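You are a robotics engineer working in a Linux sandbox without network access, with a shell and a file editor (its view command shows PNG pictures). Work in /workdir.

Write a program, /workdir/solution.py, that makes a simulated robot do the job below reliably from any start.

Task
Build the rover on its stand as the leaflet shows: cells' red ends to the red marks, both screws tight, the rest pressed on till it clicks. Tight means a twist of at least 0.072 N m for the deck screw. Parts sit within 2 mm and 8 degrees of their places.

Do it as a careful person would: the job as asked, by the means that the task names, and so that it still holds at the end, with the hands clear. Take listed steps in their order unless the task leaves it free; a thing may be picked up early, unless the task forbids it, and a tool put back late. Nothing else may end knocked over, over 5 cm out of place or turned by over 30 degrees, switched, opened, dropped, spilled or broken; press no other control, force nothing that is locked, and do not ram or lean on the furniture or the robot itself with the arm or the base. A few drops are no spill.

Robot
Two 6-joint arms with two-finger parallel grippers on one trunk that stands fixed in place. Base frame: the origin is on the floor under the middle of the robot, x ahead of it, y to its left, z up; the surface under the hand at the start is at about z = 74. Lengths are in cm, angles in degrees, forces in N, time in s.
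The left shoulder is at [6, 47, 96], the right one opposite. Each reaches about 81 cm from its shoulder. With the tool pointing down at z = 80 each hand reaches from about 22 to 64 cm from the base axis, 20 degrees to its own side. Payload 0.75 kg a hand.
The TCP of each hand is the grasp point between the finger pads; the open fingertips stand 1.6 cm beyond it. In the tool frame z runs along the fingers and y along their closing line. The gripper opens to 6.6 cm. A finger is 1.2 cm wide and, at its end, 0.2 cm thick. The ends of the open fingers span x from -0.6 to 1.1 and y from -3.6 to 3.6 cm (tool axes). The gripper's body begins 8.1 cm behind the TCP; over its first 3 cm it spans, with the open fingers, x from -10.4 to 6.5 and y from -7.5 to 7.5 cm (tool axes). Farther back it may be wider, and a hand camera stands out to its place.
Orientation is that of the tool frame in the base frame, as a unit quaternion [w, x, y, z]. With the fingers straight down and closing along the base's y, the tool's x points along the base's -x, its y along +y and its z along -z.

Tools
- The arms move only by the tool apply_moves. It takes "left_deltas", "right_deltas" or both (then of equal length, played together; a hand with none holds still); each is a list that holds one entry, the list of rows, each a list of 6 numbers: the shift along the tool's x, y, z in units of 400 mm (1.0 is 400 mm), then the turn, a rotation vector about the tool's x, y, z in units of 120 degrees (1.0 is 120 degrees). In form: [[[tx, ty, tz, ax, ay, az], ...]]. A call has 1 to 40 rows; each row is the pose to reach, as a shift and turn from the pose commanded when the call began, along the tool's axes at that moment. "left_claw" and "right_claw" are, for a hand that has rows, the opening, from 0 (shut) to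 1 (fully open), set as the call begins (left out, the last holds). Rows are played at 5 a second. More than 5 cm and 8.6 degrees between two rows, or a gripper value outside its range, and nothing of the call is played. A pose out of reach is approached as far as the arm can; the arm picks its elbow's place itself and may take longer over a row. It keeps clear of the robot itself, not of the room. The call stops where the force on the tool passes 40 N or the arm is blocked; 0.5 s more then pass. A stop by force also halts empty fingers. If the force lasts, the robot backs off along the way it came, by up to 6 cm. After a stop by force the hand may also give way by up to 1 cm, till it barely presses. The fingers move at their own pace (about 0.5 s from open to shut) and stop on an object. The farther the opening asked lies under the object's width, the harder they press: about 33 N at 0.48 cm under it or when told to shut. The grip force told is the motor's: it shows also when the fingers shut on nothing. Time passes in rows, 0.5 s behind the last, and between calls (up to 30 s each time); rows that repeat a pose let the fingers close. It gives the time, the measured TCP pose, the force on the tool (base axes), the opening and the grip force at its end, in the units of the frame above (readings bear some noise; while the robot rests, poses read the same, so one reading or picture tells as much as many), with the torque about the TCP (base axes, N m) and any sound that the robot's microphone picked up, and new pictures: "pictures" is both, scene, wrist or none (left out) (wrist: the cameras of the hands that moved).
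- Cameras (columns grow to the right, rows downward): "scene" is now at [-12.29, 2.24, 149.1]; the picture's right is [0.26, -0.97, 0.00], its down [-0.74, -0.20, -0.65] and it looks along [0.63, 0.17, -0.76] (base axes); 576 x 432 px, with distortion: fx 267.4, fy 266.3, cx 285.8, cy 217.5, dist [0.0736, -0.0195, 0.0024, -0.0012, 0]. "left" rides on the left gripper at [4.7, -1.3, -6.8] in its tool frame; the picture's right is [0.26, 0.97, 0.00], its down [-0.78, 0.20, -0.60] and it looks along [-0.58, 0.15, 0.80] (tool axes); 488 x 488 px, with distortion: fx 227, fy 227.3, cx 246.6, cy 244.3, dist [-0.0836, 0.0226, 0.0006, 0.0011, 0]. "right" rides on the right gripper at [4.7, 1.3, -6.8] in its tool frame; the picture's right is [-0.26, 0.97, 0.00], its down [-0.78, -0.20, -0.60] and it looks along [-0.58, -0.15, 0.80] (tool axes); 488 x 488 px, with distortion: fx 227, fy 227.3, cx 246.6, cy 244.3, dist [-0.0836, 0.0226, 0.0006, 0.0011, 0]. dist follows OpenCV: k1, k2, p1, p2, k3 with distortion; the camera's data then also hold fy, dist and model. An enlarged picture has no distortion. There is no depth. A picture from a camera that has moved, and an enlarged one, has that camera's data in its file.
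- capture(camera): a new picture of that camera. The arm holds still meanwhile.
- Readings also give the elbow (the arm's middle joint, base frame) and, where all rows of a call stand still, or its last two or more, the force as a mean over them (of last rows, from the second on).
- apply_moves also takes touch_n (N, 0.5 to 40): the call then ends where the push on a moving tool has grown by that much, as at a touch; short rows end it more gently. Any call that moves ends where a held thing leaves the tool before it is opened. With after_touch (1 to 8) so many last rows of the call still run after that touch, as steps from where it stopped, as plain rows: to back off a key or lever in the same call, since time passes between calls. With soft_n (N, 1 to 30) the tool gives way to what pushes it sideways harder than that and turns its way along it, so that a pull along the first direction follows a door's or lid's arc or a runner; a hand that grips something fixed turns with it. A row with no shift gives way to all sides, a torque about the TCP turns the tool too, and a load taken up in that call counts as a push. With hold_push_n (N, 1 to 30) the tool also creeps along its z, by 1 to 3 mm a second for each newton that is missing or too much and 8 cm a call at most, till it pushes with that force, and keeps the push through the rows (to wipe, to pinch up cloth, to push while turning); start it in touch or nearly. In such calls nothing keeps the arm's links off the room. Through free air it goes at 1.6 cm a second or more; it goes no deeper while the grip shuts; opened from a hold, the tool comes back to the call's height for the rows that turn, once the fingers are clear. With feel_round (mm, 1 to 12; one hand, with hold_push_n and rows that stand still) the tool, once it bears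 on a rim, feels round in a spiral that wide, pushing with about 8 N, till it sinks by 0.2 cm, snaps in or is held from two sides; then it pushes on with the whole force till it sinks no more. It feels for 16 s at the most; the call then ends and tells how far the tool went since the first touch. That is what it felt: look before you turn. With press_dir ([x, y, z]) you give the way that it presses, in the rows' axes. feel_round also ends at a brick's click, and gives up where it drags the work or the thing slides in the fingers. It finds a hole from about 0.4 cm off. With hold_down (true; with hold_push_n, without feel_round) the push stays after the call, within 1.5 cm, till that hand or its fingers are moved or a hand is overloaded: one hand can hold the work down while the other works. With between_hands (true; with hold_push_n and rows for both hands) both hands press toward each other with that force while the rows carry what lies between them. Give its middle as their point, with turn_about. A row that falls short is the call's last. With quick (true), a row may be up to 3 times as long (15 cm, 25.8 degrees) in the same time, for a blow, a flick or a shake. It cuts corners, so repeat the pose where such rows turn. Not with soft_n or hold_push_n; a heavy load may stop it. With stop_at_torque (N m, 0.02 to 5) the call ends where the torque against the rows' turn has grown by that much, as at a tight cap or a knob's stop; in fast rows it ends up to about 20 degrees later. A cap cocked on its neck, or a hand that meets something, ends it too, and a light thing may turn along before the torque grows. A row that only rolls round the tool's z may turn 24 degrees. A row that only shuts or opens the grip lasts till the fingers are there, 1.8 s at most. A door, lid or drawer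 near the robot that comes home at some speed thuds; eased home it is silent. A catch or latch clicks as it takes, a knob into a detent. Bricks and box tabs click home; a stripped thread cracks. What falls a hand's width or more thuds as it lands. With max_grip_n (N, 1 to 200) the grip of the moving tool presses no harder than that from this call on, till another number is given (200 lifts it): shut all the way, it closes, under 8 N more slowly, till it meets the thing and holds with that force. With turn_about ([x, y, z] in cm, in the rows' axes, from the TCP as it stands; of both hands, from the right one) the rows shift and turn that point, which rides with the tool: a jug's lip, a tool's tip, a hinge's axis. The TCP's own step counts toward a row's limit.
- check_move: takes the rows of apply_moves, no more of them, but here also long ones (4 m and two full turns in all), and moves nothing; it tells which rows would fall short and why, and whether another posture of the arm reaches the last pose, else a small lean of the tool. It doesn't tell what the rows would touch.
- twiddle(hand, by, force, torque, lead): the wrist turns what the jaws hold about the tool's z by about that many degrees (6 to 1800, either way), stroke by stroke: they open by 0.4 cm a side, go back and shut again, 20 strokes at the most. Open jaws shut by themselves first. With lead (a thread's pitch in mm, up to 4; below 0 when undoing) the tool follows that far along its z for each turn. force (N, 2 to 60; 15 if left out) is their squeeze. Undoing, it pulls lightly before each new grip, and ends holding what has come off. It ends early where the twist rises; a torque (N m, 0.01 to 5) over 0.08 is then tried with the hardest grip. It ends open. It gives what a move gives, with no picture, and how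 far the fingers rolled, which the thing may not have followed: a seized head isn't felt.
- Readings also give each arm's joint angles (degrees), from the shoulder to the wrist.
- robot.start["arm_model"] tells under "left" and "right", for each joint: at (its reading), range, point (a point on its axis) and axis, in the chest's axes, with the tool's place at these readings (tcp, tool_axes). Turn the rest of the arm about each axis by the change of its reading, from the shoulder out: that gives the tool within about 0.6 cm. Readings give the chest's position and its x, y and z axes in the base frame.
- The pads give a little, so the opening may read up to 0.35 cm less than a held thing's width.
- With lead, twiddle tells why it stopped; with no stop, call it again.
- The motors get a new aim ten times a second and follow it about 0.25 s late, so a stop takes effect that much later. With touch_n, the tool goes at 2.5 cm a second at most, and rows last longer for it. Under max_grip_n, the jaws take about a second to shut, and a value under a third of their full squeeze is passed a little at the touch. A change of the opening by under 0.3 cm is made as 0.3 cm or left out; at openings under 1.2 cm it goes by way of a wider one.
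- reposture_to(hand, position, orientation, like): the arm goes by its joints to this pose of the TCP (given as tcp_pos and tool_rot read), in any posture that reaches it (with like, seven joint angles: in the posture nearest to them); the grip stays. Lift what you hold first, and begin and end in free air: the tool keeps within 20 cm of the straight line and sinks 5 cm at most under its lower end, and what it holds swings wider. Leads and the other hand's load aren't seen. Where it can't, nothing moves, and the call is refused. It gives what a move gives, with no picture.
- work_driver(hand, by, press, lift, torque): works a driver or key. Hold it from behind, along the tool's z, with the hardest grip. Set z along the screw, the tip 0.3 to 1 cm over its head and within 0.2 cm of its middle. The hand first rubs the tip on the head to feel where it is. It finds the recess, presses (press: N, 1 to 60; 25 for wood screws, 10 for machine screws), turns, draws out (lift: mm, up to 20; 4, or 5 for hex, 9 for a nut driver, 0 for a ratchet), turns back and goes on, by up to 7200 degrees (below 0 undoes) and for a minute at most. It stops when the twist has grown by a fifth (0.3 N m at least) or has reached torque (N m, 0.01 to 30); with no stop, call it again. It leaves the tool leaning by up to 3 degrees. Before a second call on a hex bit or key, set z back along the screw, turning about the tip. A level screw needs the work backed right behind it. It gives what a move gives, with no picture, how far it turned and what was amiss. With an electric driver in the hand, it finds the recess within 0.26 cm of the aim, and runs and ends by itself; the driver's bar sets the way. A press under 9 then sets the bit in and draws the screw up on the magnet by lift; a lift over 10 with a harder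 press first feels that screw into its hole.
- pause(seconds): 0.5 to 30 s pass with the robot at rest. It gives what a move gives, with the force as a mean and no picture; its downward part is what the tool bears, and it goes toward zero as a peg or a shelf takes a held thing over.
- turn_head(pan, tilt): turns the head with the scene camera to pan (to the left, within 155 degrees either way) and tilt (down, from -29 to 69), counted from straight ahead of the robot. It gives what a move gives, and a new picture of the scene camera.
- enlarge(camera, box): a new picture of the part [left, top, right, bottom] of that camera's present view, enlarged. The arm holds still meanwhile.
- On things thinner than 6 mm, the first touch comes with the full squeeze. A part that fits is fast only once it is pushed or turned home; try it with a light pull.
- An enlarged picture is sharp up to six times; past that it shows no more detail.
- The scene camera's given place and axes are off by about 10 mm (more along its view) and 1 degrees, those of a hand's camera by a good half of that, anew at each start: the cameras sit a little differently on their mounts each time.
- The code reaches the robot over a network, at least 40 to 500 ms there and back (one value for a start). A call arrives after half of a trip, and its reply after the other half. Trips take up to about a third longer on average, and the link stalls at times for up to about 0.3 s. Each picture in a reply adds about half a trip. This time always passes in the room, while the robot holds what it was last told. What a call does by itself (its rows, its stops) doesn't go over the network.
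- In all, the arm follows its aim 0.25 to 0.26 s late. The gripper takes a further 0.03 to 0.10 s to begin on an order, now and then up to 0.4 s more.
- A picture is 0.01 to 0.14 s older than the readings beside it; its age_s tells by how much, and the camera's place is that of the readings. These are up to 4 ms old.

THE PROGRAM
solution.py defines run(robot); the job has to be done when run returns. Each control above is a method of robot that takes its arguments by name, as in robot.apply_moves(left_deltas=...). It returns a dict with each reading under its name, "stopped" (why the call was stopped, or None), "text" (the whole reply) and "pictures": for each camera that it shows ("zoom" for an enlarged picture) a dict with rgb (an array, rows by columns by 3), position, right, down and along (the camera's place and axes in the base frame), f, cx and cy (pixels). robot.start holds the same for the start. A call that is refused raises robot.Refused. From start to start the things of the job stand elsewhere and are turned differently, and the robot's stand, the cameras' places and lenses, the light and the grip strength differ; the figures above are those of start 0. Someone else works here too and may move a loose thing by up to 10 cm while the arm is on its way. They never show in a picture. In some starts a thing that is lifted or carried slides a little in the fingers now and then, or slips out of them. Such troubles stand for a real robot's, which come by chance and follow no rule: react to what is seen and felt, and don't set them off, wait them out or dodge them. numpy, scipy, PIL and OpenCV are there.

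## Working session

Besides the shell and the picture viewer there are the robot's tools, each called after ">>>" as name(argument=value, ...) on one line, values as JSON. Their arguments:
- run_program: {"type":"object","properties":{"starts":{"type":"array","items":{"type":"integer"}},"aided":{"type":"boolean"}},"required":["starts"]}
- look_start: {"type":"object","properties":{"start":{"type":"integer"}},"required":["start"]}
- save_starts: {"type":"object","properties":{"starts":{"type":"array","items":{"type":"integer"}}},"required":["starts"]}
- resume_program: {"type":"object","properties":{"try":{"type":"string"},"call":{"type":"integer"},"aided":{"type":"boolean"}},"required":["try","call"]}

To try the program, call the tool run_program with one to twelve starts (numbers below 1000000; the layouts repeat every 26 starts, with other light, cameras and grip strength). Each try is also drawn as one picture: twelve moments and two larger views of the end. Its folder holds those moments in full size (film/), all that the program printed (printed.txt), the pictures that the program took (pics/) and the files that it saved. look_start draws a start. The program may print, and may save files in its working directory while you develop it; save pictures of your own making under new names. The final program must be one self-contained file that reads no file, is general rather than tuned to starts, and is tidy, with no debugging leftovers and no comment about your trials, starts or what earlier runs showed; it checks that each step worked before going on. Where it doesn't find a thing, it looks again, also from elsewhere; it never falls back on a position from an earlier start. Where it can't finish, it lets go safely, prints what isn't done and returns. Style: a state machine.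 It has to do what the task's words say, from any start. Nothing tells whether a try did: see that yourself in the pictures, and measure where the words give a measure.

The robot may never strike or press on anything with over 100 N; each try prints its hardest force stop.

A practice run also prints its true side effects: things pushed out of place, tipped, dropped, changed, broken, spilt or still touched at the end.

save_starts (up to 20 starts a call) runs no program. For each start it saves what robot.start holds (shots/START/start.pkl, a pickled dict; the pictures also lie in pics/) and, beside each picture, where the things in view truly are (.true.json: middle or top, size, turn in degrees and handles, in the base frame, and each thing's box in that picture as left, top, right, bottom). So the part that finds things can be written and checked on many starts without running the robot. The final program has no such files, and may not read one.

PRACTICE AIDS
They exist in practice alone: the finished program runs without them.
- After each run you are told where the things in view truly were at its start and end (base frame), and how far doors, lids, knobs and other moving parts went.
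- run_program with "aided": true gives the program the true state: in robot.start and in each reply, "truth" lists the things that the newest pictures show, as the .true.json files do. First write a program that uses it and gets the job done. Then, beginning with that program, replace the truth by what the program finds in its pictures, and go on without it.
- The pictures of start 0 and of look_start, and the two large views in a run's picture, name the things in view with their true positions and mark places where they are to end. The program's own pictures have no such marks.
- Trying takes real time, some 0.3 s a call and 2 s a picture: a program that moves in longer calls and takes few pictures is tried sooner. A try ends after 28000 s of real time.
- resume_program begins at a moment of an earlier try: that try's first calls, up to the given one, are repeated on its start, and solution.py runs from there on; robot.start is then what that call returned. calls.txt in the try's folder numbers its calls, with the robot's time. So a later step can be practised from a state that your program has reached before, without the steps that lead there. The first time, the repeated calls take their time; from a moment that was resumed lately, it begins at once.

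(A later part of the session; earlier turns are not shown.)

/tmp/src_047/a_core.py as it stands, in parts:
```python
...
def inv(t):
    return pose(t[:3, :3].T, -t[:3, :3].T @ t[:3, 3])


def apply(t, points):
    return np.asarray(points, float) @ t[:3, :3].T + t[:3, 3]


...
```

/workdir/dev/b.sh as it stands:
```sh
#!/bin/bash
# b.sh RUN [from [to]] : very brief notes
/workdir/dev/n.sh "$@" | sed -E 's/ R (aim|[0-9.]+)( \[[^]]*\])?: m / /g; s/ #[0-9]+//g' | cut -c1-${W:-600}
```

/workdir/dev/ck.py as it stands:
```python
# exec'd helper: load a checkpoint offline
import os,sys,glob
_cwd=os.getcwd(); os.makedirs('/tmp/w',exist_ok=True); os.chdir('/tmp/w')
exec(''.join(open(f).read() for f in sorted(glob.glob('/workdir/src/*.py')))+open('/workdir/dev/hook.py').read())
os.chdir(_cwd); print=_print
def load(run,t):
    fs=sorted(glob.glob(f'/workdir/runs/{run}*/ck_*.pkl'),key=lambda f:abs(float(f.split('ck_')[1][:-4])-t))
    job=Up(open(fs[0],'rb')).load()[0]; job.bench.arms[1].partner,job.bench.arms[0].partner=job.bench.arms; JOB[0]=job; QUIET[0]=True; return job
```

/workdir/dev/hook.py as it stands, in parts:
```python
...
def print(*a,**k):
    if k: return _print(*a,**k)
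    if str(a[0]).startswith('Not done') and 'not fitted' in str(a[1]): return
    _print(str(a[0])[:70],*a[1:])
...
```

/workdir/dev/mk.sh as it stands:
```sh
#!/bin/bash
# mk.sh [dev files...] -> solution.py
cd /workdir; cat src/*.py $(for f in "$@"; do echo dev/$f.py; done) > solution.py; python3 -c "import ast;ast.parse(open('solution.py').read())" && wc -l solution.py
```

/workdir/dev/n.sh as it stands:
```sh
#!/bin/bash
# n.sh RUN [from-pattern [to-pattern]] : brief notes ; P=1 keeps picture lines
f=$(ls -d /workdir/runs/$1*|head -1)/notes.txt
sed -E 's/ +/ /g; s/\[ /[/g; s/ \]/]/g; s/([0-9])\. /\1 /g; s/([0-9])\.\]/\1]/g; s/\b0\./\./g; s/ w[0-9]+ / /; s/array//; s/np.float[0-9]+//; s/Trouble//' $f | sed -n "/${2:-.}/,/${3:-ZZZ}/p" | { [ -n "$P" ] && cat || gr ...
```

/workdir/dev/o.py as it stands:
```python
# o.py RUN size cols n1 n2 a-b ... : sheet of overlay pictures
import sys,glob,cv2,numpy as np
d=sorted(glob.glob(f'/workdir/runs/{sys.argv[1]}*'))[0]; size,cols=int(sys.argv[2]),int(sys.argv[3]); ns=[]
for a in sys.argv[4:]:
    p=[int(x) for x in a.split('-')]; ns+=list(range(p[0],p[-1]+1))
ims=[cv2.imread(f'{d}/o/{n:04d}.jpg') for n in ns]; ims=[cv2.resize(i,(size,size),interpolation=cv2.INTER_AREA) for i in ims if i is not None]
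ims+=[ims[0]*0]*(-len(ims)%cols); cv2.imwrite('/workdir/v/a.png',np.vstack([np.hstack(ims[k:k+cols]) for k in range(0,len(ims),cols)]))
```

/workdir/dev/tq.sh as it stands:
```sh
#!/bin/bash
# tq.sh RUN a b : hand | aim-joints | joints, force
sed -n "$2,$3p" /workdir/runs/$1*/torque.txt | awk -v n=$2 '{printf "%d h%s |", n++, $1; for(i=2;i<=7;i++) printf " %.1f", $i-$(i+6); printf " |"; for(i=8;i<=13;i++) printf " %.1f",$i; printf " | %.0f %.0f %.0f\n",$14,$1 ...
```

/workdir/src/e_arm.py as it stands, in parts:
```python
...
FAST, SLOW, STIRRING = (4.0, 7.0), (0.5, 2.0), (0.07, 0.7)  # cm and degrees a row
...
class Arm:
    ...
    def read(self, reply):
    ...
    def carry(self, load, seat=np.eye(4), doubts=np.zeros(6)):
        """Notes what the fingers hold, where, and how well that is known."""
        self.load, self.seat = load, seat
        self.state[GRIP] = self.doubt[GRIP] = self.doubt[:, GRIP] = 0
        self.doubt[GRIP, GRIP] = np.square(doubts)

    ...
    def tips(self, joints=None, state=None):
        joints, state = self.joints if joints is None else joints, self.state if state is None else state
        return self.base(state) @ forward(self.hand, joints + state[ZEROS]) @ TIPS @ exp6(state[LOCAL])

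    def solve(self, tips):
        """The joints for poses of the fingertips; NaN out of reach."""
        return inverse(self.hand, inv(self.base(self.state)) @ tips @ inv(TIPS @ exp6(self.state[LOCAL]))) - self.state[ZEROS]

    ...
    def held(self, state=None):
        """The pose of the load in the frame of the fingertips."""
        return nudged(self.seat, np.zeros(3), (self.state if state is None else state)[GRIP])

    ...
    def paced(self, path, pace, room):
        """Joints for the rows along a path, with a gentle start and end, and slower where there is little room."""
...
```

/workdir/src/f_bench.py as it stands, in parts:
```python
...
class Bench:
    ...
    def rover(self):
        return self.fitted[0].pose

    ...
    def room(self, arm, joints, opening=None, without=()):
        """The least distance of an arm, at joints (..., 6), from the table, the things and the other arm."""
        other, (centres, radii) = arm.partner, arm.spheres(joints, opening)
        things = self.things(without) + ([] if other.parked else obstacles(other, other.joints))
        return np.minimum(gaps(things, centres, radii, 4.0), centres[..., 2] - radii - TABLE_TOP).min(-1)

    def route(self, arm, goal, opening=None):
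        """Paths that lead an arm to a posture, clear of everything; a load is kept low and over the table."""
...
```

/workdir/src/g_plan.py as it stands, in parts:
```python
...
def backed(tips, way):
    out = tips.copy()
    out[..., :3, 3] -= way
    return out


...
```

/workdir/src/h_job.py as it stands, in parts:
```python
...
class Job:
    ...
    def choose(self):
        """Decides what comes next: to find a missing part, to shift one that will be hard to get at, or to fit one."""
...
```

```bash
cd /workdir; dev/mk.sh hook; python3 - <<'E'
exec(open('/workdir/dev/ck.py').read())
import time
job=load('052_start14',804); b=job.bench; arm=b.arms[0]
np.set_printoptions(precision=1,suppress=True,linewidth=200)
st=job.choose(); plan=job.plan; part=plan.part
arm.joints=np.array([17.7,15.2,132.0,-0.9,23.4,13.1]); arm.opening=2.2
arm.carry(part, inv(plan.grasp)); b.loose.remove(part)
seat=job.todo[0]
g2=arm.solve(backed(plan.goal@inv(arm.held()), b.rover[:3,:3]@seat.way*(seat.stroke+1.5)))
for rep in range(3):
  t=time.time(); paths=b.route(arm,g2,2.2); print(time.time()-t)
  for p in paths:
    rows=arm.paced(p,FAST,lambda q:b.room(arm,q,2.2)); print(len(p),len(rows),len(arm.paced(p,FAST,None)),apply(inv(b.rover),arm.tips(p[-1])[:3,3]),b.room(arm,rows))
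E
```

```text
3063 solution.py
0.3639678955078125
4 3 2 [-32.4  -8.5   1.8] [3.3 3.9 4. ]
52 12 11 [-10.8  -3.6   8. ] [4.  4.  4.  4.  4.  4.  4.  3.9 3.9 4.  4.  4. ]
24 11 6 [-4.4 -6.8  4.9] [4.  3.3 2.7 2.2 1.9 1.6 1.3 1.1 1.3 1.2 1.2]
5 4 3 [-4.4 -6.8  2.9] [1.  0.6 0.6 0.6]
0.33519983291625977
4 3 2 [-32.4  -8.5   1.8] [3.3 3.9 4. ]
52 12 11 [-10.8  -3.6   8. ] [4.  4.  4.  4.  4.  4.  4.  3.9 3.9 4.  4.  4. ]
24 11 6 [-4.4 -6.8  4.9] [4.  3.3 2.7 2.2 1.9 1.6 1.3 1.1 1.3 1.2 1.2]
5 4 3 [-4.4 -6.8  2.9] [1.  0.6 0.6 0.6]
0.3439140319824219
4 3 2 [-32.4  -8.5   1.8] [3.3 3.9 4. ]
52 12 11 [-10.8  -3.6   8. ] [4.  4.  4.  4.  4.  4.  4.  3.9 3.9 4.  4.  4. ]
24 11 6 [-4.4 -6.8  4.9] [4.  3.3 2.7 2.2 1.9 1.6 1.3 1.1 1.3 1.2 1.2]
5 4 3 [-4.4 -6.8  2.9] [1.  0.6 0.6 0.6]
```

>>> run_program(starts=[17,18,19,20])

```text
start 17: the program ran to its end; ended at 1566 s after 741 calls; force stops 0; side effects: none; picture: runs/057_start17/film.png
truly, at the start (base frame, cm): gear motor middle [49.2, 24.3, 75.1], turned 144.0 degrees; gear motor middle [45.6, 1.9, 75.1], turned 177.0 degrees; battery cell middle [56.8, 49.3, 74.9], turned -68.0 degrees; battery cell middle [40.5, 37.2, 75.3], turned -105.0 degrees; rover deck middle [46.2, -8.3, 76.0], turned -86.0 degrees; motor clip middle [35.7, 49.8, 74.6], turned 58.0 degrees; motor clip middle [64.3, 17.0, 74.6], turned 96.0 degrees; front bumper middle [51.4, 40.2, 74.8], turned -90.0 degrees; deck screw middle [63.2, -14.9, 74.3], turned 86.0 degrees; deck screw middle [31.9, -17.9, 74.4], turned 8.0 degrees; rover controller middle [49.3, 50.0, 74.8], turned -90.0 degrees; motor shield middle [71.5, 41.8, 74.9], turned 1.0 degrees; sonar sensor middle [63.2, 37.3, 74.7], turned -112.0 degrees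; lamp dome middle [32.9, -6.9, 74.6], turned -100.0 degrees; lamp dome middle [61.0, 9.6, 74.6], turned -175.0 degrees; rover antenna middle [35.4, 20.6, 74.8], turned 143.0 degrees
truly, at the end (base frame, cm): gear motor middle [51.3, 18.2, 77.9], turned -180.0 degrees; gear motor middle [51.3, 9.7, 77.9], turned 180.0 degrees; battery cell middle [43.3, 13.9, 77.7], turned -90.0 degrees; rover deck middle [47.6, 14.0, 80.8], turned -90.0 degrees; motor clip middle [49.6, 10.3, 78.2], turned 89.0 degrees; motor clip middle [49.6, 17.5, 78.2], turned 90.0 degrees; front bumper middle [40.5, 14.0, 77.6], turned -90.0 degrees; rover controller middle [49.3, 50.0, 74.8], turned -90.0 degrees; motor shield middle [71.5, 41.8, 74.9], turned 1.0 degrees; sonar sensor middle [63.2, 37.3, 74.7], turned -112.0 degrees; lamp dome middle [32.9, -6.9, 74.6], turned -100.0 degrees; lamp dome middle [30.5, 10.4, 74.6], turned 148.0 degrees; rover antenna middle [35.4, 20.6, 74.8], turned 143.0 degrees; rover wheel middle [60.7, 24.0, 77.0], turned 174.0 degrees; rover wheel middle [41.2, 1.0, 76.6], turned -171.0 degrees; cell holder middle [38.5, 37.7, 74.4], turned -105.0 degrees
choose: there is no way to bring the screw to its place
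choose: there is no way to bring the screw to its place
choose: there is no way to bring the screw to its place
pick: the grip on the screw is 0.0 cm wide, which doesn't fit
pick: the grip on the screw is 0.0 cm wide, which doesn't fit
pick: the grip on the screw is 0.0 cm wide, which doesn't fit
pick: the grip on the screw is 0.0 cm wide, which doesn't fit
pick: the screw is not where it was
pick: the grip on the screw is 0.0 cm wide, which doesn't fit
pick: the screw is not where it was
Not done: a screw is not tight

start 18: the program ran to its end; ended at 2683 s after 1254 calls; force stops 9, the hardest at 40 N; side effects: none; picture: runs/057_start18/film.png
truly, at the start (base frame, cm): gear motor middle [37.5, 32.4, 75.1], turned -172.0 degrees; gear motor middle [33.9, 5.4, 75.1], turned -152.0 degrees; battery cell middle [30.4, 29.3, 74.9], turned 70.0 degrees; battery cell middle [48.0, 46.4, 74.9], turned 166.0 degrees; rover deck middle [44.4, -2.8, 76.0], turned 89.0 degrees; motor clip middle [28.2, 37.4, 74.6], turned -173.0 degrees; motor clip middle [57.2, -2.0, 74.6], turned -107.0 degrees; front bumper middle [48.3, 54.5, 74.8], turned 10.0 degrees; deck screw middle [42.1, -15.8, 74.4], turned 164.0 degrees; deck screw middle [44.2, 6.0, 74.4], turned -123.0 degrees; rover controller middle [36.4, 52.1, 74.8], turned 162.0 degrees; motor shield middle [58.1, 49.1, 74.9], turned 77.0 degrees; sonar sensor middle [54.4, 28.3, 74.7], turned 174.0 degrees; lamp dome middle [44.6, 10.9, 74.6], turned -74.0 degrees; rover antenna middle [46.7, 37.6, 74.8], turned 124.0 degrees; rover wheel middle [46.4, 29.2, 77.0], turned -168.0 degrees
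truly, at the end (base frame, cm): gear motor middle [46.5, 23.3, 77.9], turned 179.0 degrees; gear motor middle [46.3, 14.6, 77.9], turned 179.0 degrees; battery cell middle [38.3, 19.0, 77.7], turned -91.0 degrees; battery cell middle [41.5, 19.0, 77.7], turned 89.0 degrees; rover deck middle [42.7, 18.9, 80.8], turned -91.0 degrees; motor clip middle [44.5, 15.3, 78.2], turned 89.0 degrees; motor clip middle [44.7, 22.5, 78.2], turned 89.0 degrees; front bumper middle [35.5, 19.1, 77.6], turned -91.0 degrees; deck screw middle [49.1, 17.8, 80.3], turned -9.0 degrees; deck screw middle [36.2, 20.9, 80.3], turned 17.0 degrees; rover controller middle [43.3, 18.9, 81.6], turned -91.0 degrees; motor shield middle [43.0, 18.9, 82.7], turned -91.0 degrees; sonar sensor middle [37.4, 19.0, 82.4], turned -91.0 degrees; lamp dome middle [39.4, 21.0, 81.8], turned 116.0 degrees; lamp dome middle [39.3, 17.0, 81.8], turned -85.0 degrees; rover antenna middle [47.5, 18.9, 83.8], turned 37.0 degrees
pick: the cell is not where it was
drive: the right arm was stopped: stopped in row 21 (right hand): the 
return_driver: the right arm was stopped: stopped in row 6 (right hand
return_driver: the right arm was stopped: stopped in row 6 (right hand
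return_driver: the right arm was stopped: stopped in row 6 (right hand
return_driver: the right arm was stopped: stopped in row 6 (right hand
return_driver: the right arm was stopped: stopped in row 5 (right hand
return_driver: the right arm was stopped: stopped in row 7 (right hand
return_driver: the right arm was stopped: stopped in row 6 (right hand
return_driver: the right arm was stopped: stopped in row 6 (right hand

start 19: the program ran to its end; ended at 2632 s after 1038 calls; force stops 0; side effects: none; picture: runs/057_start19/film.png
truly, at the start (base frame, cm): gear motor middle [34.8, 6.9, 75.1], turned 175.0 degrees; gear motor middle [30.4, -18.0, 75.1], turned 178.0 degrees; battery cell middle [27.3, 15.7, 75.3], turned -98.0 degrees; battery cell middle [52.6, 28.0, 74.9], turned 71.0 degrees; rover deck middle [44.0, -28.5, 76.0], turned 88.0 degrees; motor clip middle [52.1, 8.7, 74.6], turned -104.0 degrees; motor clip middle [24.4, 0.0, 74.6], turned -88.0 degrees; front bumper middle [44.3, 19.5, 74.8], turned -110.0 degrees; deck screw middle [40.7, -19.0, 74.3], turned -6.0 degrees; deck screw middle [33.2, -24.5, 74.4], turned -178.0 degrees; rover controller middle [33.4, 25.8, 74.8], turned 112.0 degrees; motor shield middle [34.8, 32.0, 74.9], turned 175.0 degrees; sonar sensor middle [53.5, 1.3, 74.7], turned 103.0 degrees; lamp dome middle [33.7, 2.1, 74.6], turned 131.0 degrees; lamp dome middle [25.4, -7.9, 74.6], turned -124.0 degrees; rover antenna middle [49.2, -6.8, 74.8], turned 167.0 degrees
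truly, at the end (base frame, cm): gear motor middle [41.5, -1.8, 77.9], turned 179.0 degrees; gear motor middle [41.4, -10.4, 77.9], turned 179.0 degrees; battery cell middle [33.3, -6.0, 77.7], turned -90.0 degrees; battery cell middle [36.5, -6.0, 77.7], turned 89.0 degrees; rover deck middle [37.7, -6.1, 80.8], turned -91.0 degrees; motor clip middle [39.7, -2.5, 78.2], turned 89.0 degrees; motor clip middle [39.6, -9.7, 78.2], turned 90.0 degrees; front bumper middle [30.6, -6.0, 77.6], turned -91.0 degrees; deck screw middle [44.1, -7.2, 80.3], turned -10.0 degrees; deck screw middle [31.3, -4.2, 80.4], turned -74.0 degrees; rover controller middle [38.3, -6.1, 81.6], turned -91.0 degrees; motor shield middle [38.0, -6.1, 82.7], turned -91.0 degrees; sonar sensor middle [32.4, -6.0, 82.4], turned -91.0 degrees; lamp dome middle [34.3, -4.0, 81.8], turned 95.0 degrees; lamp dome middle [34.3, -8.0, 81.8], turned -83.0 degrees; rover antenna middle [42.5, -6.1, 83.8], turned -46.0 degrees

start 20: the program ran to its end; ended at 2391 s after 1129 calls; force stops 1, the hardest at 40 N; side effects: rover strap0 on the floor; rover lamp0 on the floor; picture: runs/057_start20/film.png
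truly, at the start (base frame, cm): gear motor middle [42.9, 3.3, 75.1], turned -178.0 degrees; gear motor middle [41.8, -18.2, 75.1], turned -158.0 degrees; battery cell middle [73.4, 24.6, 74.9], turned 103.0 degrees; battery cell middle [34.8, 7.7, 74.9], turned 59.0 degrees; rover deck middle [33.0, -26.3, 76.0], turned 95.0 degrees; motor clip middle [58.8, 0.2, 74.6], turned -90.0 degrees; motor clip middle [65.8, -32.7, 74.6], turned -38.0 degrees; front bumper middle [53.1, 19.5, 74.8], turned -79.0 degrees; rover controller middle [34.4, 17.8, 74.8], turned 169.0 degrees; motor shield middle [40.6, 27.5, 74.9], turned -15.0 degrees; sonar sensor middle [57.3, -17.0, 74.7], turned -153.0 degrees; lamp dome middle [61.0, -4.1, 74.6], turned 36.0 degrees; lamp dome middle [51.2, -18.3, 74.6], turned -63.0 degrees; rover antenna middle [58.9, 19.5, 74.8], turned 75.0 degrees; rover wheel middle [50.9, 8.0, 77.0], turned -179.0 degrees; rover wheel middle [48.8, -26.2, 77.0], turned 179.0 degrees
truly, at the end (base frame, cm): gear motor middle [51.3, -1.7, 77.9], turned -180.0 degrees; gear motor middle [51.3, -10.3, 77.9], turned -180.0 degrees; battery cell middle [73.4, 24.6, 74.9], turned 103.0 degrees; battery cell middle [34.8, 7.7, 74.9], turned 59.0 degrees; rover deck middle [33.0, -26.3, 76.0], turned 95.0 degrees; motor clip middle [19.4, -19.9, 0.6], turned -156.0 degrees; motor clip middle [65.8, -32.7, 74.6], turned -38.0 degrees; front bumper middle [53.1, 19.5, 74.8], turned -79.0 degrees; rover controller middle [34.4, 17.8, 74.8], turned 169.0 degrees; motor shield middle [40.6, 27.5, 74.9], turned -15.0 degrees; sonar sensor middle [57.3, -17.0, 74.7], turned -153.0 degrees; lamp dome middle [68.6, -35.3, 0.7], turned 55.0 degrees; lamp dome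 middle [51.2, -18.3, 74.6], turned -63.0 degrees; rover antenna middle [58.9, 19.5, 74.8], turned 75.0 degrees; rover wheel middle [50.9, 8.0, 77.0], turned -179.0 degrees; rover wheel middle [48.8, -26.2, 77.0], turned 179.0 degrees
pick: the left arm was stopped: stopped in row 2 (left hand): the forc
pick: the clip is not where it was
pick: the screw is not where it was
pick: the grip on the screw is 0.0 cm wide, which doesn't fit
pick: the clip is not where it was
pick: the clip is not where it was
hunt: the clip is nowhere to be seen
hunt: the clip is nowhere to be seen
hunt: the clip is nowhere to be seen
hunt: the clip is nowhere to be seen
hunt: the clip is nowhere to be seen
pick: the clip is not where it was
pick: the clip is not where it was
hunt: the clip is nowhere to be seen
```

```bash
cd /workdir; W=500 dev/b.sh 057_start20 | head -30; cat runs/057_start20/printed.txt | head -3 | cut -c1-400
```

```text
survey t0 motor;calibrate t10 motor;CK89;
pick t155 motor left cost 7.4 direct False clip tilt 31>31 wNone at [58 -1 75]; touch -.0; off [.03 -.02 .16]; > 103 stopped in row 2 (left hand): the force on the tool passed its limit at 40 N (the readings are from after the stop); the co; !! ('the left arm was stopped: stopped in row 2 (left hand): the force on the tool passed its limit at 40 N (the readings are fro;CK107;
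pick t206 motor right cost 11.9 direct False green dome tilt 33>33 wNone at [60 -6 75]; touch .03; off [-.1 -.06 .07]; > 125 heard: thud, thud, thud, thud;CK127;
hunt t271 motor;CK218;
pick t452 motor right cost 8.9 direct False clip tilt 32>32 wNone at [59 -3 75]; !! ('the clip is not where it was');CK225;
hunt t480 motor;CK322;
pick t679 motor right cost 4.9 direct False screw tilt 26>26 wNone at [60 -10 74]; !! ('the screw is not where it was');CK326;
hunt t696 motor;CK332;
pick t703 motor right cost 13.5 direct False screw tilt 40>40 wNone at [63 -6 74]; touch .05; off [-.27 -.11 .04]; touch .01; off [-.04 -.08 .07]; !! ("the grip on the screw is .0 cm wide, which doesn't fit");CK357;
hunt t758 motor;CK492;
pick t1059 motor right cost 1.1 motor tilt 10>10 w1.87 at [41 -20 75];insert t1093 motor; hold 11 [-3.97 -3.63 .32] 40; [2 1 101] .1; [3 -13 39] .2; [1 0 -5] .1; check ((.61), ([.01, .02, -.04, -.05, .13, .29]));CK531;
pick t1146 motor right cost 2.8 motor tilt 20>20 w1.87 at [42 2 75];insert t1186 motor; hold 11 [-4.27 -3.46 .43] 60; [16 -11 78] .6; [2 -5 44] .2; [3 0 3] .1; check ((.78), ([-.02, 0 , -.02, .17, .21, -.06]));CK569;
hunt t1242 clip;CK589;
pick t1267 clip right cost 14.1 direct False clip tilt 10>10 w2.7 at [65 -34 75]; !! ('the clip is not where it was');CK592;
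pick t1289 clip right cost 5.3 clip tilt 10>10 w1.2 at [65 -35 75]; !! ('the clip is not where it was');CK598;
hunt t1306 clip; !! ('the clip is nowhere to be seen');CK684;
hunt t1473 clip; !! ('the clip is nowhere to be seen');CK766;
hunt t1626 clip; !! ('the clip is nowhere to be seen');CK851;
hunt t1784 clip; !! ('the clip is nowhere to be seen');CK943;
hunt t1980 clip; !! ('the clip is nowhere to be seen');CK1027;
hunt t2156 clip;CK1032;
pick t2168 clip right cost 14.5 direct False clip tilt 10>10 w2.7 at [65 -34 75]; !! ('the clip is not where it was');CK1036;
pick t2196 clip right cost 14.9 direct False clip tilt 20>20 w2.7 at [65 -34 75]; !! ('the clip is not where it was');CK1042;
hunt t2224 clip; !! ('the clip is nowhere to be seen');CK1128;finish t2387 clip;
pick: the left arm was stopped: stopped in row 2 (left hand): the forc
pick: the clip is not where it was
pick: the screw is not where it was
```

View /workdir/runs/057_start20/film.png

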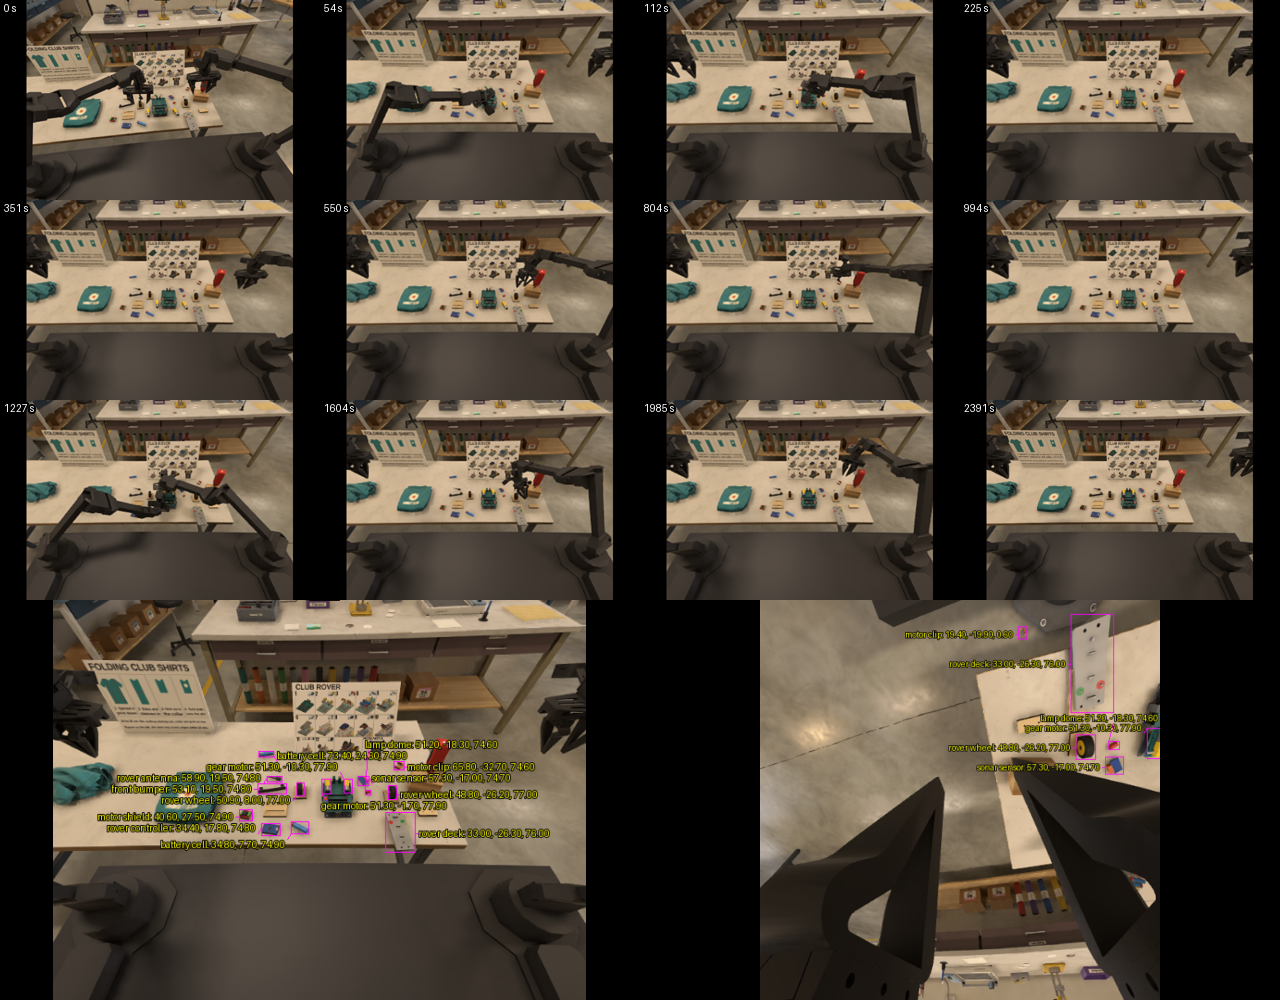

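```bash
cd /workdir; awk '/^pick t155/,/^hunt t271/' runs/057_start20/notes.txt | cut -c1-330; sed -n 96,128p runs/057_start20/calls.txt | awk '{printf "%s:%s:%s ",$1,$2,$4}'; echo; head -103 runs/057_start20/calls.txt | grep -c apply_moves;  head -125 runs/057_start20/calls.txt | grep -c apply_moves; dev/tq.sh 057_start20 34 56
```

```text
pick t155 w95 motor left cost 7.4 direct False clip tilt 31>31 wNone at [58. -1. 75.]
   #54 clip 0.95 sh1.00 [-0.01 -0.01  0.07  0.25  0.93  0.02] n1 r0.8 0.1s
   #55 clip 0.89 sh1.00 [-0.03 -0.01  0.05  0.24  3.11 -0.29] n1 r0.8 0.1s
  touch -0.0
   #56 clip 0.92 sh1.00 [ 0.08  0.02  0.01  0.15 -0.09  0.39] n1 r0.5 0.2s
  off [ 0.03 -0.02  0.16]
   > 103 apply_moves stopped in row 2 (left hand): the force on the tool passed its limit at 40 N (the readings are from after the stop); the commanded pose is now the measured one
  !! Trouble('the left arm was stopped: stopped in row 2 (left hand): the force on the tool passed its limit at 40 N (the readings are from after the stop); the commanded pose is now the measured one')
recover t197 w108 motor
CK call 107
choose t203 w110 motor
   #57 clip 0.93 sh1.00 [ 0.72 -2.04  0.06  0.2  -0.34  0.46] n25 r2.5 0.3s
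   #58 clip 0.47 sh1.00 [ -0.03  -1.68   0.33 -69.74  69.15  68.53] n72 r2.5 0.5s
pick t206 w128 motor right cost 11.9 direct False green dome tilt 33>33 wNone at [60. -6. 75.]
   #59 green dome 0.80 sh0.81 [ 0.37 -0.29 -0.21 -1.    3.61 -1.66] n1 r0.8 0.1s
   #60 green dome -1.00 sh0.00 [0. 0. 0. 0. 0. 0.] n1 r0.8 0.0s
  touch 0.03
   #61 green dome -1.00 sh0.00 [0. 0. 0. 0. 0. 0.] n1 r0.5 0.0s
  off [-0.1  -0.06  0.07]
set_down t251 w143 motor
   > 125 apply_moves heard: thud, thud, thud, thud
   #62 green dome -0.00 sh1.00 [  1.18  -0.44   0.07  -0.29  -0.21 -13.39] n25 r1.5 0.3s
   #63 green dome -0.02 sh0.89 [ 2.04 -1.12 -0.13 -0.02  0.1   1.03] n1 r1.5 0.1s
CK call 127
choose t268 w152 motor
   #64 green dome -0.01 sh1.00 [  1.73  -0.43   0.19   0.49  -0.49 113.93] n25 r2.5 0.1s
   #65 green dome -1.00 sh0.00 [0. 0. 0. 0. 0. 0.] n1 r2.5 0.0s
hunt t271 w154 motor
96:183.6:apply_moves 97:185.4:apply_moves 98:187.1:apply_moves 99:188.9:apply_moves 100:191.3:apply_moves 101:192.7:apply_moves 102:192.9:enlarge 103:197.4:apply_moves 104:198.4:reposture_to 105:199.4:reposture_to 106:200.6:apply_moves 107:203.1:apply_moves 108:206.0:apply_moves 109:206.2:enlarge 110:224.9:apply_moves 111:231.0:apply_moves 112:231.2:enlarge 113:234.0:apply_moves 114:234.3:enlarge 115:236.8:apply_moves 116:238.8:apply_moves 117:240.2:apply_moves 118:240.4:enlarge 119:247.0:apply_moves 120:248.5:apply_moves 121:251.1:apply_moves 122:259.6:apply_moves 123:262.4:apply_moves 124:263.6:apply_moves 125:265.3:apply_moves 126:267.9:apply_moves 127:268.2:enlarge 128:271.4:apply_moves 
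47
63
34 h1 | -0.1 -0.4 -0.8 -0.2 0.2 0.0 | 22.9 36.2 62.9 -15.6 68.4 56.8 | -13 -5 -3
35 h1 | 0.2 -0.3 -1.0 0.1 -0.1 0.2 | 35.4 39.1 58.2 -1.0 61.8 65.7 | -7 -7 -0
36 h1 | 0.1 -0.4 -1.0 -0.1 0.2 0.1 | 44.0 52.8 32.2 -3.9 74.5 74.1 | -15 -14 -4
37 h1 | -0.2 -1.3 -0.8 0.1 0.1 -0.3 | -6.5 -17.6 96.8 -0.0 100.8 -6.4 | 1 -1 -6
38 h0 | 0.0 -0.3 -1.1 -0.0 0.4 0.3 | 39.0 58.4 51.0 7.7 39.4 165.7 | -11 9 3
39 h0 | 0.1 -0.1 -1.7 -0.3 0.7 0.6 | 39.2 62.8 47.2 7.8 38.8 165.7 | -12 10 3
40 h0 | 0.0 -0.5 -0.8 0.1 0.1 -0.1 | 39.2 66.0 43.1 7.7 39.8 165.7 | -13 11 3
41 h0 | -0.1 -3.0 -0.3 0.3 0.0 -0.2 | 39.2 65.9 43.7 7.7 39.5 165.8 | 16 -13 -5
42 h0 | 0.1 -3.0 -1.0 0.2 0.2 -0.1 | 39.2 65.8 43.6 7.8 39.6 165.6 | 5 -4 -5
43 h0 | 0.1 -0.3 -0.5 0.1 0.1 -0.3 | 39.2 65.8 43.9 7.6 39.4 165.7 | 1 -2 4
44 h0 | -0.1 -0.8 -0.1 0.2 -0.5 -0.2 | 39.2 65.9 42.6 7.8 40.3 165.6 | -5 4 2
45 h0 | 0.1 0.1 -0.4 -0.1 0.2 -0.0 | 39.1 65.7 44.3 8.1 38.7 165.3 | -2 1 9
46 h0 | 0.1 0.5 -0.3 -0.3 1.0 0.0 | 39.1 65.7 44.3 8.1 38.6 165.5 | 8 -5 12
47 h0 | -0.0 -1.9 -0.3 -0.0 0.2 0.0 | 40.5 65.6 44.4 8.7 38.9 165.5 | 4 -2 -2
48 h0 | -0.1 -3.1 -0.2 0.1 0.1 -0.2 | 40.3 58.3 51.6 8.7 39.1 165.4 | 12 -12 -5
49 h0 | -0.1 -0.0 -1.6 -0.1 0.8 0.1 | 37.4 57.3 31.3 8.8 72.1 159.1 | -15 12 -2
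50 h0 | -0.2 -1.4 -0.7 -0.1 0.1 -0.4 | -6.5 -17.3 96.2 -0.1 101.1 -6.4 | 1 1 -4
51 h1 | -0.1 -0.5 -0.7 0.3 -0.0 -0.3 | 39.9 58.1 51.5 -10.3 37.8 27.4 | -5 -5 2
52 h1 | -0.0 -0.6 -0.5 -0.0 -0.1 0.2 | 39.5 62.8 47.0 -11.4 37.9 29.3 | -13 -12 4
53 h1 | 0.0 -0.5 -0.6 0.3 -0.2 -0.3 | 39.6 65.4 44.4 -11.4 37.9 29.4 | -10 -8 4
54 h1 | -0.1 -0.6 -0.1 0.2 -0.7 -0.3 | 39.6 65.8 43.8 -11.2 38.0 29.4 | -4 -4 6
55 h1 | -0.1 -0.0 0.4 0.7 0.5 -0.2 | 39.6 65.6 44.2 -11.7 37.5 29.4 | 7 7 9
56 h1 | 0.8 0.3 -0.3 0.6 0.3 0.3 | 38.8 65.3 44.9 -11.6 37.7 28.9 | -2 -7 10
```

```bash
cd /workdir; python3 dev/o.py 057_start20 420 4 54-63; dev/tq.sh 057_start20 56 64; grep -n '"clip"' src/c_shapes.py | cut -c1-330; grep -n "DOME\|dome" src/c_shapes.py | cut -c1-260
```

```text
56 h1 | 0.8 0.3 -0.3 0.6 0.3 0.3 | 38.8 65.3 44.9 -11.6 37.7 28.9 | -2 -7 10
57 h1 | 0.8 0.3 -0.3 0.6 0.3 0.3 | 38.8 65.3 44.9 -11.6 37.7 28.9 | 0 -3 10
58 h1 | 0.0 -3.5 0.5 -0.3 -0.5 -0.1 | 38.7 62.8 45.0 -10.5 40.4 28.1 | 12 10 -6
59 h1 | 0.1 -0.2 -0.8 0.1 0.4 -0.1 | 45.5 36.0 99.9 39.7 57.0 -118.5 | -6 -6 2
60 h1 | 0.1 -0.3 -0.7 0.1 -0.1 -0.1 | 45.5 39.6 99.4 41.2 54.8 -121.2 | -5 -5 4
61 h1 | 0.0 -1.3 -0.1 0.2 -0.1 -0.1 | 45.5 39.6 99.4 41.1 54.8 -121.2 | -1 -1 -0
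62 h1 | -0.0 -1.3 -0.1 0.3 -0.1 -0.1 | 45.5 39.6 99.3 41.0 54.8 -121.1 | 0 -0 -1
63 h1 | -0.3 -2.5 -0.5 0.3 0.2 -0.0 | 44.2 34.9 99.0 38.1 59.4 -118.1 | -2 -1 -6
64 h1 | 0.2 -2.4 -0.8 -0.0 0.4 0.4 | 46.8 25.4 97.1 22.8 62.9 -114.3 | -1 -0 -6
158:SOLIDS = {"chassis": chassis_solids(), "motor": motor_solids(), "clip": clip_solids(), "cell": cell_solids(),
183:LOOKS = {"motor": ("yellow", [-EZ, EZ], [-EX, EY]), "clip": ("orange", [EY], [-EZ, EZ, EX]), "cell": ("sky", [-EZ], []),
196:KIT = {"deck": 1, "wheel": 2, "motor": 2, "cell": 2, "controller": 1, "sonar": 1, "shield": 1, "clip": 2, "red dome": 1,
94:def dome_solids(colour):
163:          "red dome": dome_solids("red"), "green dome": dome_solids("green"), "antenna": antenna_solids(),
187:         "red dome": ("red", [EY], [-EZ]), "green dome": ("green", [EY], [-EZ]), "antenna": ("black", [EY], [-EZ]),
195:ROUND = {"cell": EX, "wheel": EX, "screw": EZ, "antenna": EZ, "red dome": EZ, "green dome": EZ}  # about these axes
196:KIT = {"deck": 1, "wheel": 2, "motor": 2, "cell": 2, "controller": 1, "sonar": 1, "shield": 1, "clip": 2, "red dome": 1,
197:       "green dome": 1, "bumper": 1, "antenna": 1, "screw": 2}
```

View /workdir/v/a.png

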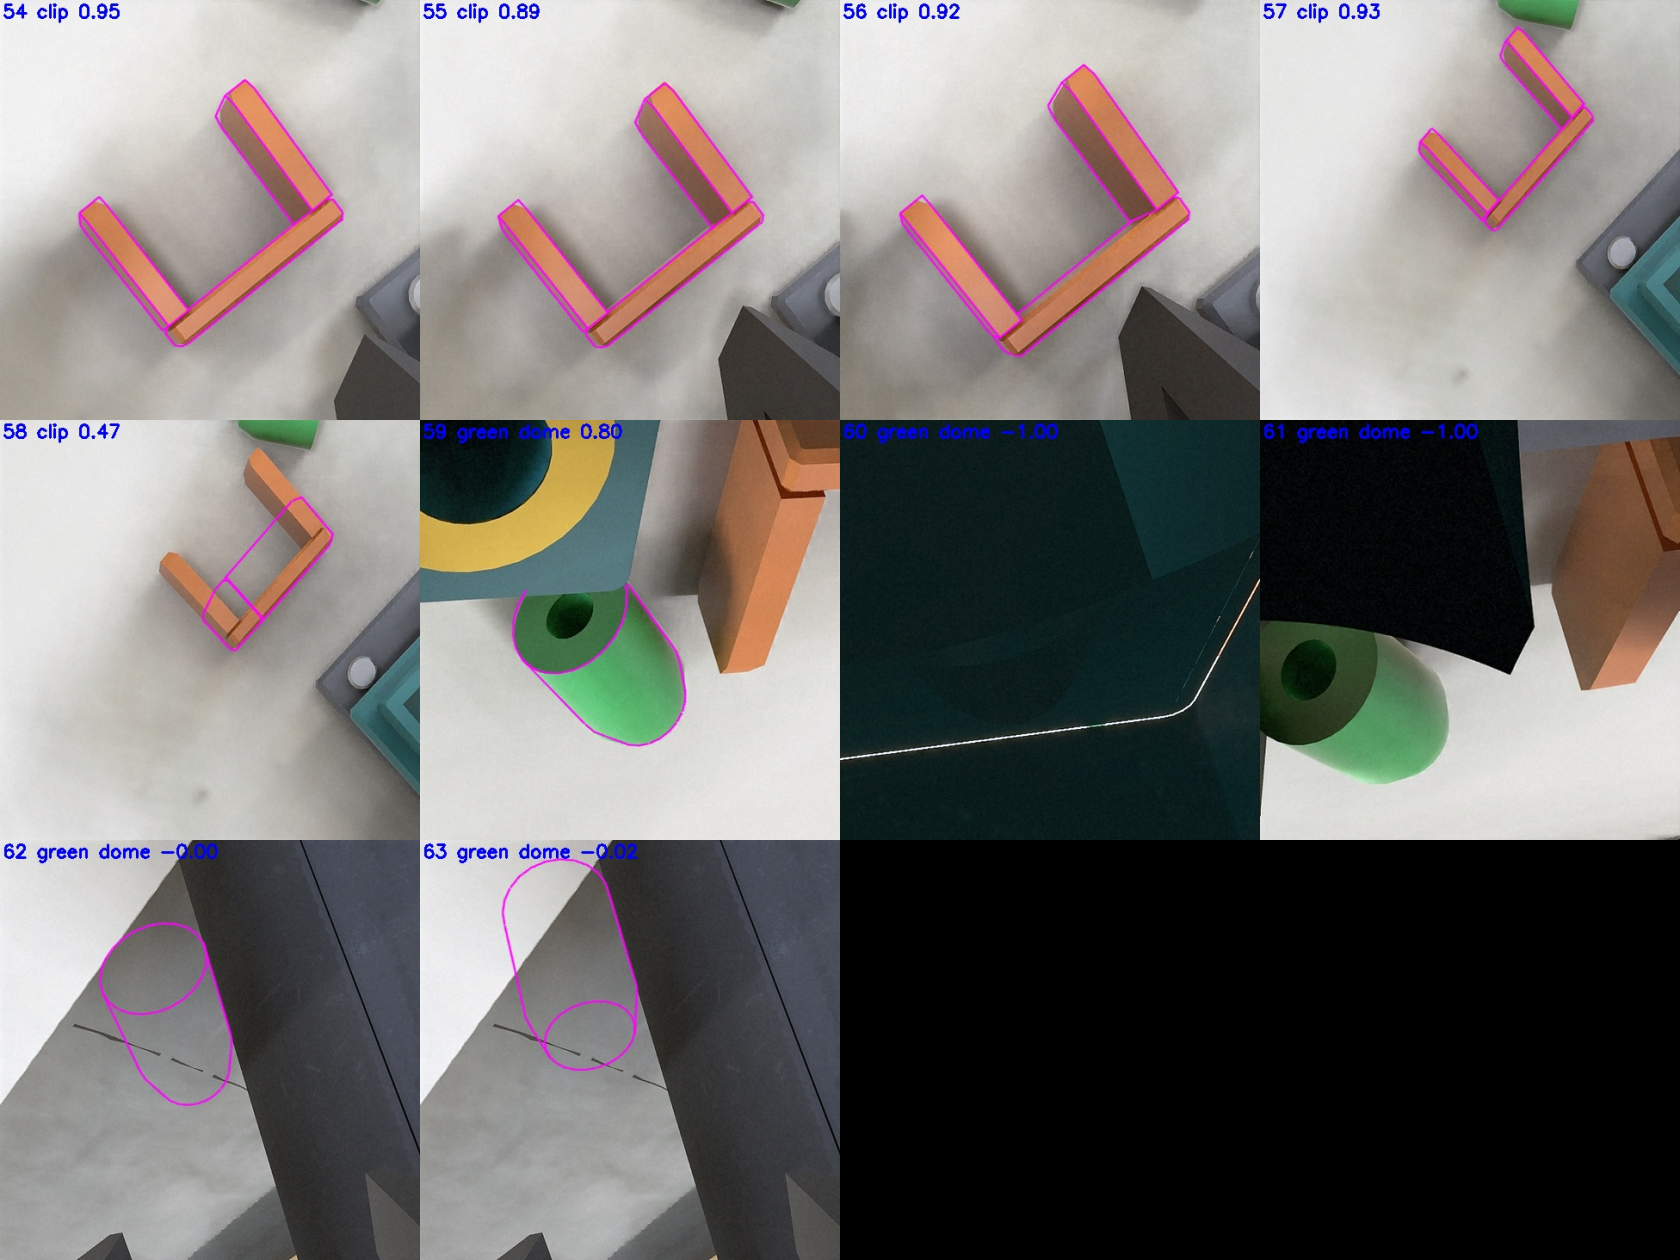

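```bash
cd /workdir; awk '/^def lumps/,/^def [a-k,m-z]/' src/d_vision.py; grep -n "^def \|^class " src/d_vision.py; awk '/^pick t679/,/^hunt t758/' runs/057_start20/notes.txt | grep -v "^CK" | cut -c1-200 | head -40;  awk '/^hunt t1242/,/^hunt t1306/' runs/057_start20/notes.txt | cut -c1-200 | tail -22
```

```text
def lumps(view, others, allowed):
    """Shapes for what else lies on the table: low wooden rests, and soft things."""
    small = view.patch((0, 0), view.size, 0.5)
    free, out = small.unexplained(others, 1), []
    for colour, seen_height, height in (("wood", 0.7, 1.2), ("teal", 2.0, 5.0)):
        mask = np.uint8(likeness(small.hsv, COLOURS.index(colour)) > 0.6) * free
        mask = cv2.morphologyEx(cv2.morphologyEx(mask, cv2.MORPH_OPEN, np.ones((3, 3))), cv2.MORPH_CLOSE, np.ones((5, 5)))
        for contour in cv2.findContours(mask, cv2.RETR_EXTERNAL, cv2.CHAIN_APPROX_SIMPLE)[0]:
            hull = cv2.convexHull(contour)[:, 0]
            low, high = (np.float32(small.ground(hull, TABLE_TOP + z)[:, :2]) for z in (0, seen_height))
            area, outline = cv2.intersectConvexConvex(low, high) if len(hull) > 2 else (0, None)
            if 3 < area < 900 and np.ptp(low, axis=0).max() < 45 and allowed(np.c_[low, low[:, 0]]).any():
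                out.append(Shape(prism(outline[:, 0], (TABLE_TOP, TABLE_TOP + height), colour)))
    return out
15:def ramp(x):
19:def tones(image):
26:def likeness(hsv, colour):
34:def table_tint(rgb):
46:def balanced(rgb, tint):
55:class View:
153:class Sketch:
231:class Fit:
239:def pixel_rates(view, points, centre):
249:def refine(view, shape, t, expected, prior, radii, edges):
277:def locate(view, shape, guesses, reach, spread, others=(), tries=3, sampled=False):
328:def screw_fit(plain, painted, t, expected, prior):
340:def explained(view, shape, t, others):
347:def shaft_sign(view, t):
361:def seeds(view, colour, size, height, others, allowed, count, on_top=False):
382:def upright(kind, t):
387:def yawed(kind, rests, place, step):
393:def patch_size(shape):
397:def search(view, kind, rests, others, allowed, count):
409:def lumps(view, others, allowed):
pick t679 w366 motor right cost 4.9 direct False screw tilt 26>26 wNone at [ 60. -10.  74.]
   #109 screw -1.00 sh0.00 [0. 0. 0. 0. 0. 0.] n1 r0.8 0.1s
  !! Trouble('the screw is not where it was')
recover t692 w371 motor
choose t694 w371 motor
   #110 screw 0.33 sh1.00 [   1.86    2.74    0.65   -0.92   -0.86 -151.48] n25 r2.5 0.7s
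   #111 screw 0.49 sh1.00 [  2.01   3.05   0.21  -7.94 179.32   1.64] n2 r2.5 0.3s
hunt t696 w373 motor
   #112 screw 0.78 sh1.00 [ 0.51  0.2  -0.11  0.66  1.67 99.31] n26 r1.0 0.1s
   #113 screw 0.81 sh1.00 [-0.03 -0.05 -0.03 -1.81  1.88 -2.12] n25 r2.5 0.6s
   #114 screw 0.41 sh1.00 [-0.24 -0.22 -0.37  0.64 -0.9   0.25] n2 r2.5 0.4s
choose t703 w378 motor
pick t703 w385 motor right cost 13.5 direct False screw tilt 40>40 wNone at [63. -6. 74.]
   #115 screw 0.84 sh1.00 [-0.02  0.02  0.02 -0.17  2.13 -0.51] n1 r0.8 0.2s
   #116 screw 0.85 sh1.00 [-0.02 -0.03  0.04 -0.93  1.68  0.33] n1 r0.8 0.2s
  touch 0.05
   #117 screw 0.72 sh1.00 [-0.08 -0.04 -0.01 -1.39  2.04 -0.01] n1 r0.5 0.2s
  off [-0.27 -0.11  0.04]
  touch 0.01
   #118 screw 0.81 sh1.00 [ 0.01  0.   -0.02 -0.99  1.38  0.22] n1 r0.5 0.2s
  off [-0.04 -0.08  0.07]
  !! Trouble("the grip on the screw is 0.0 cm wide, which doesn't fit")
recover t750 w401 motor
choose t755 w403 motor
   #119 screw -0.08 sh1.00 [  3.46   1.01   0.16  -0.46   0.05 145.11] n25 r2.5 1.1s
   #120 screw -0.10 sh1.00 [   3.66    1.24    0.08   -1.81 -179.35   -1.1 ] n2 r2.5 0.2s
hunt t758 w405 motor
   #288 clip 0.97 sh0.76 [ -0.13   1.77  -0.05  -0.28   0.4  141.49] n96 r1.9 0.1s
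   #289 clip 0.96 sh0.91 [-0.01  0.03 -0.   -0.01  0.1  -0.06] n25 r2.5 0.1s
   #290 clip 0.30 sh1.00 [ -1.22  -0.56  -0.25   0.54  -3.54 152.44] n72 r2.5 0.2s
CK call 589
choose t1267 w699 clip
pick t1267 w711 clip right cost 14.1 direct False clip tilt 10>10 w2.7 at [ 65. -34.  75.]
   #291 clip -1.00 sh0.00 [0. 0. 0. 0. 0. 0.] n1 r0.8 0.0s
  !! Trouble('the clip is not where it was')
recover t1285 w715 clip
CK call 592
choose t1286 w715 clip
   #292 clip -1.00 sh0.00 [0. 0. 0. 0. 0. 0.] n25 r2.5 0.2s
   #293 clip 0.55 sh0.84 [ -0.38  -0.49  -0.47   0.97  -0.82 141.3 ] n72 r2.5 0.7s
pick t1289 w719 clip right cost 5.3 direct True clip tilt 10>10 w1.2 at [ 65. -35.  75.]
   #294 clip 0.36 sh0.96 [-0.34  0.08  0.03 -1.79 -3.74  0.73] n1 r0.8 0.1s
  !! Trouble('the clip is not where it was')
recover t1302 w723 clip
CK call 598
choose t1303 w724 clip
   #295 clip 0.34 sh0.90 [ 0.25  0.07 -0.03  0.01  0.71 43.53] n25 r2.5 0.3s
   #296 clip -1.00 sh0.00 [0. 0. 0. 0. 0. 0.] n72 r2.5 0.1s
hunt t1306 w725 clip
```

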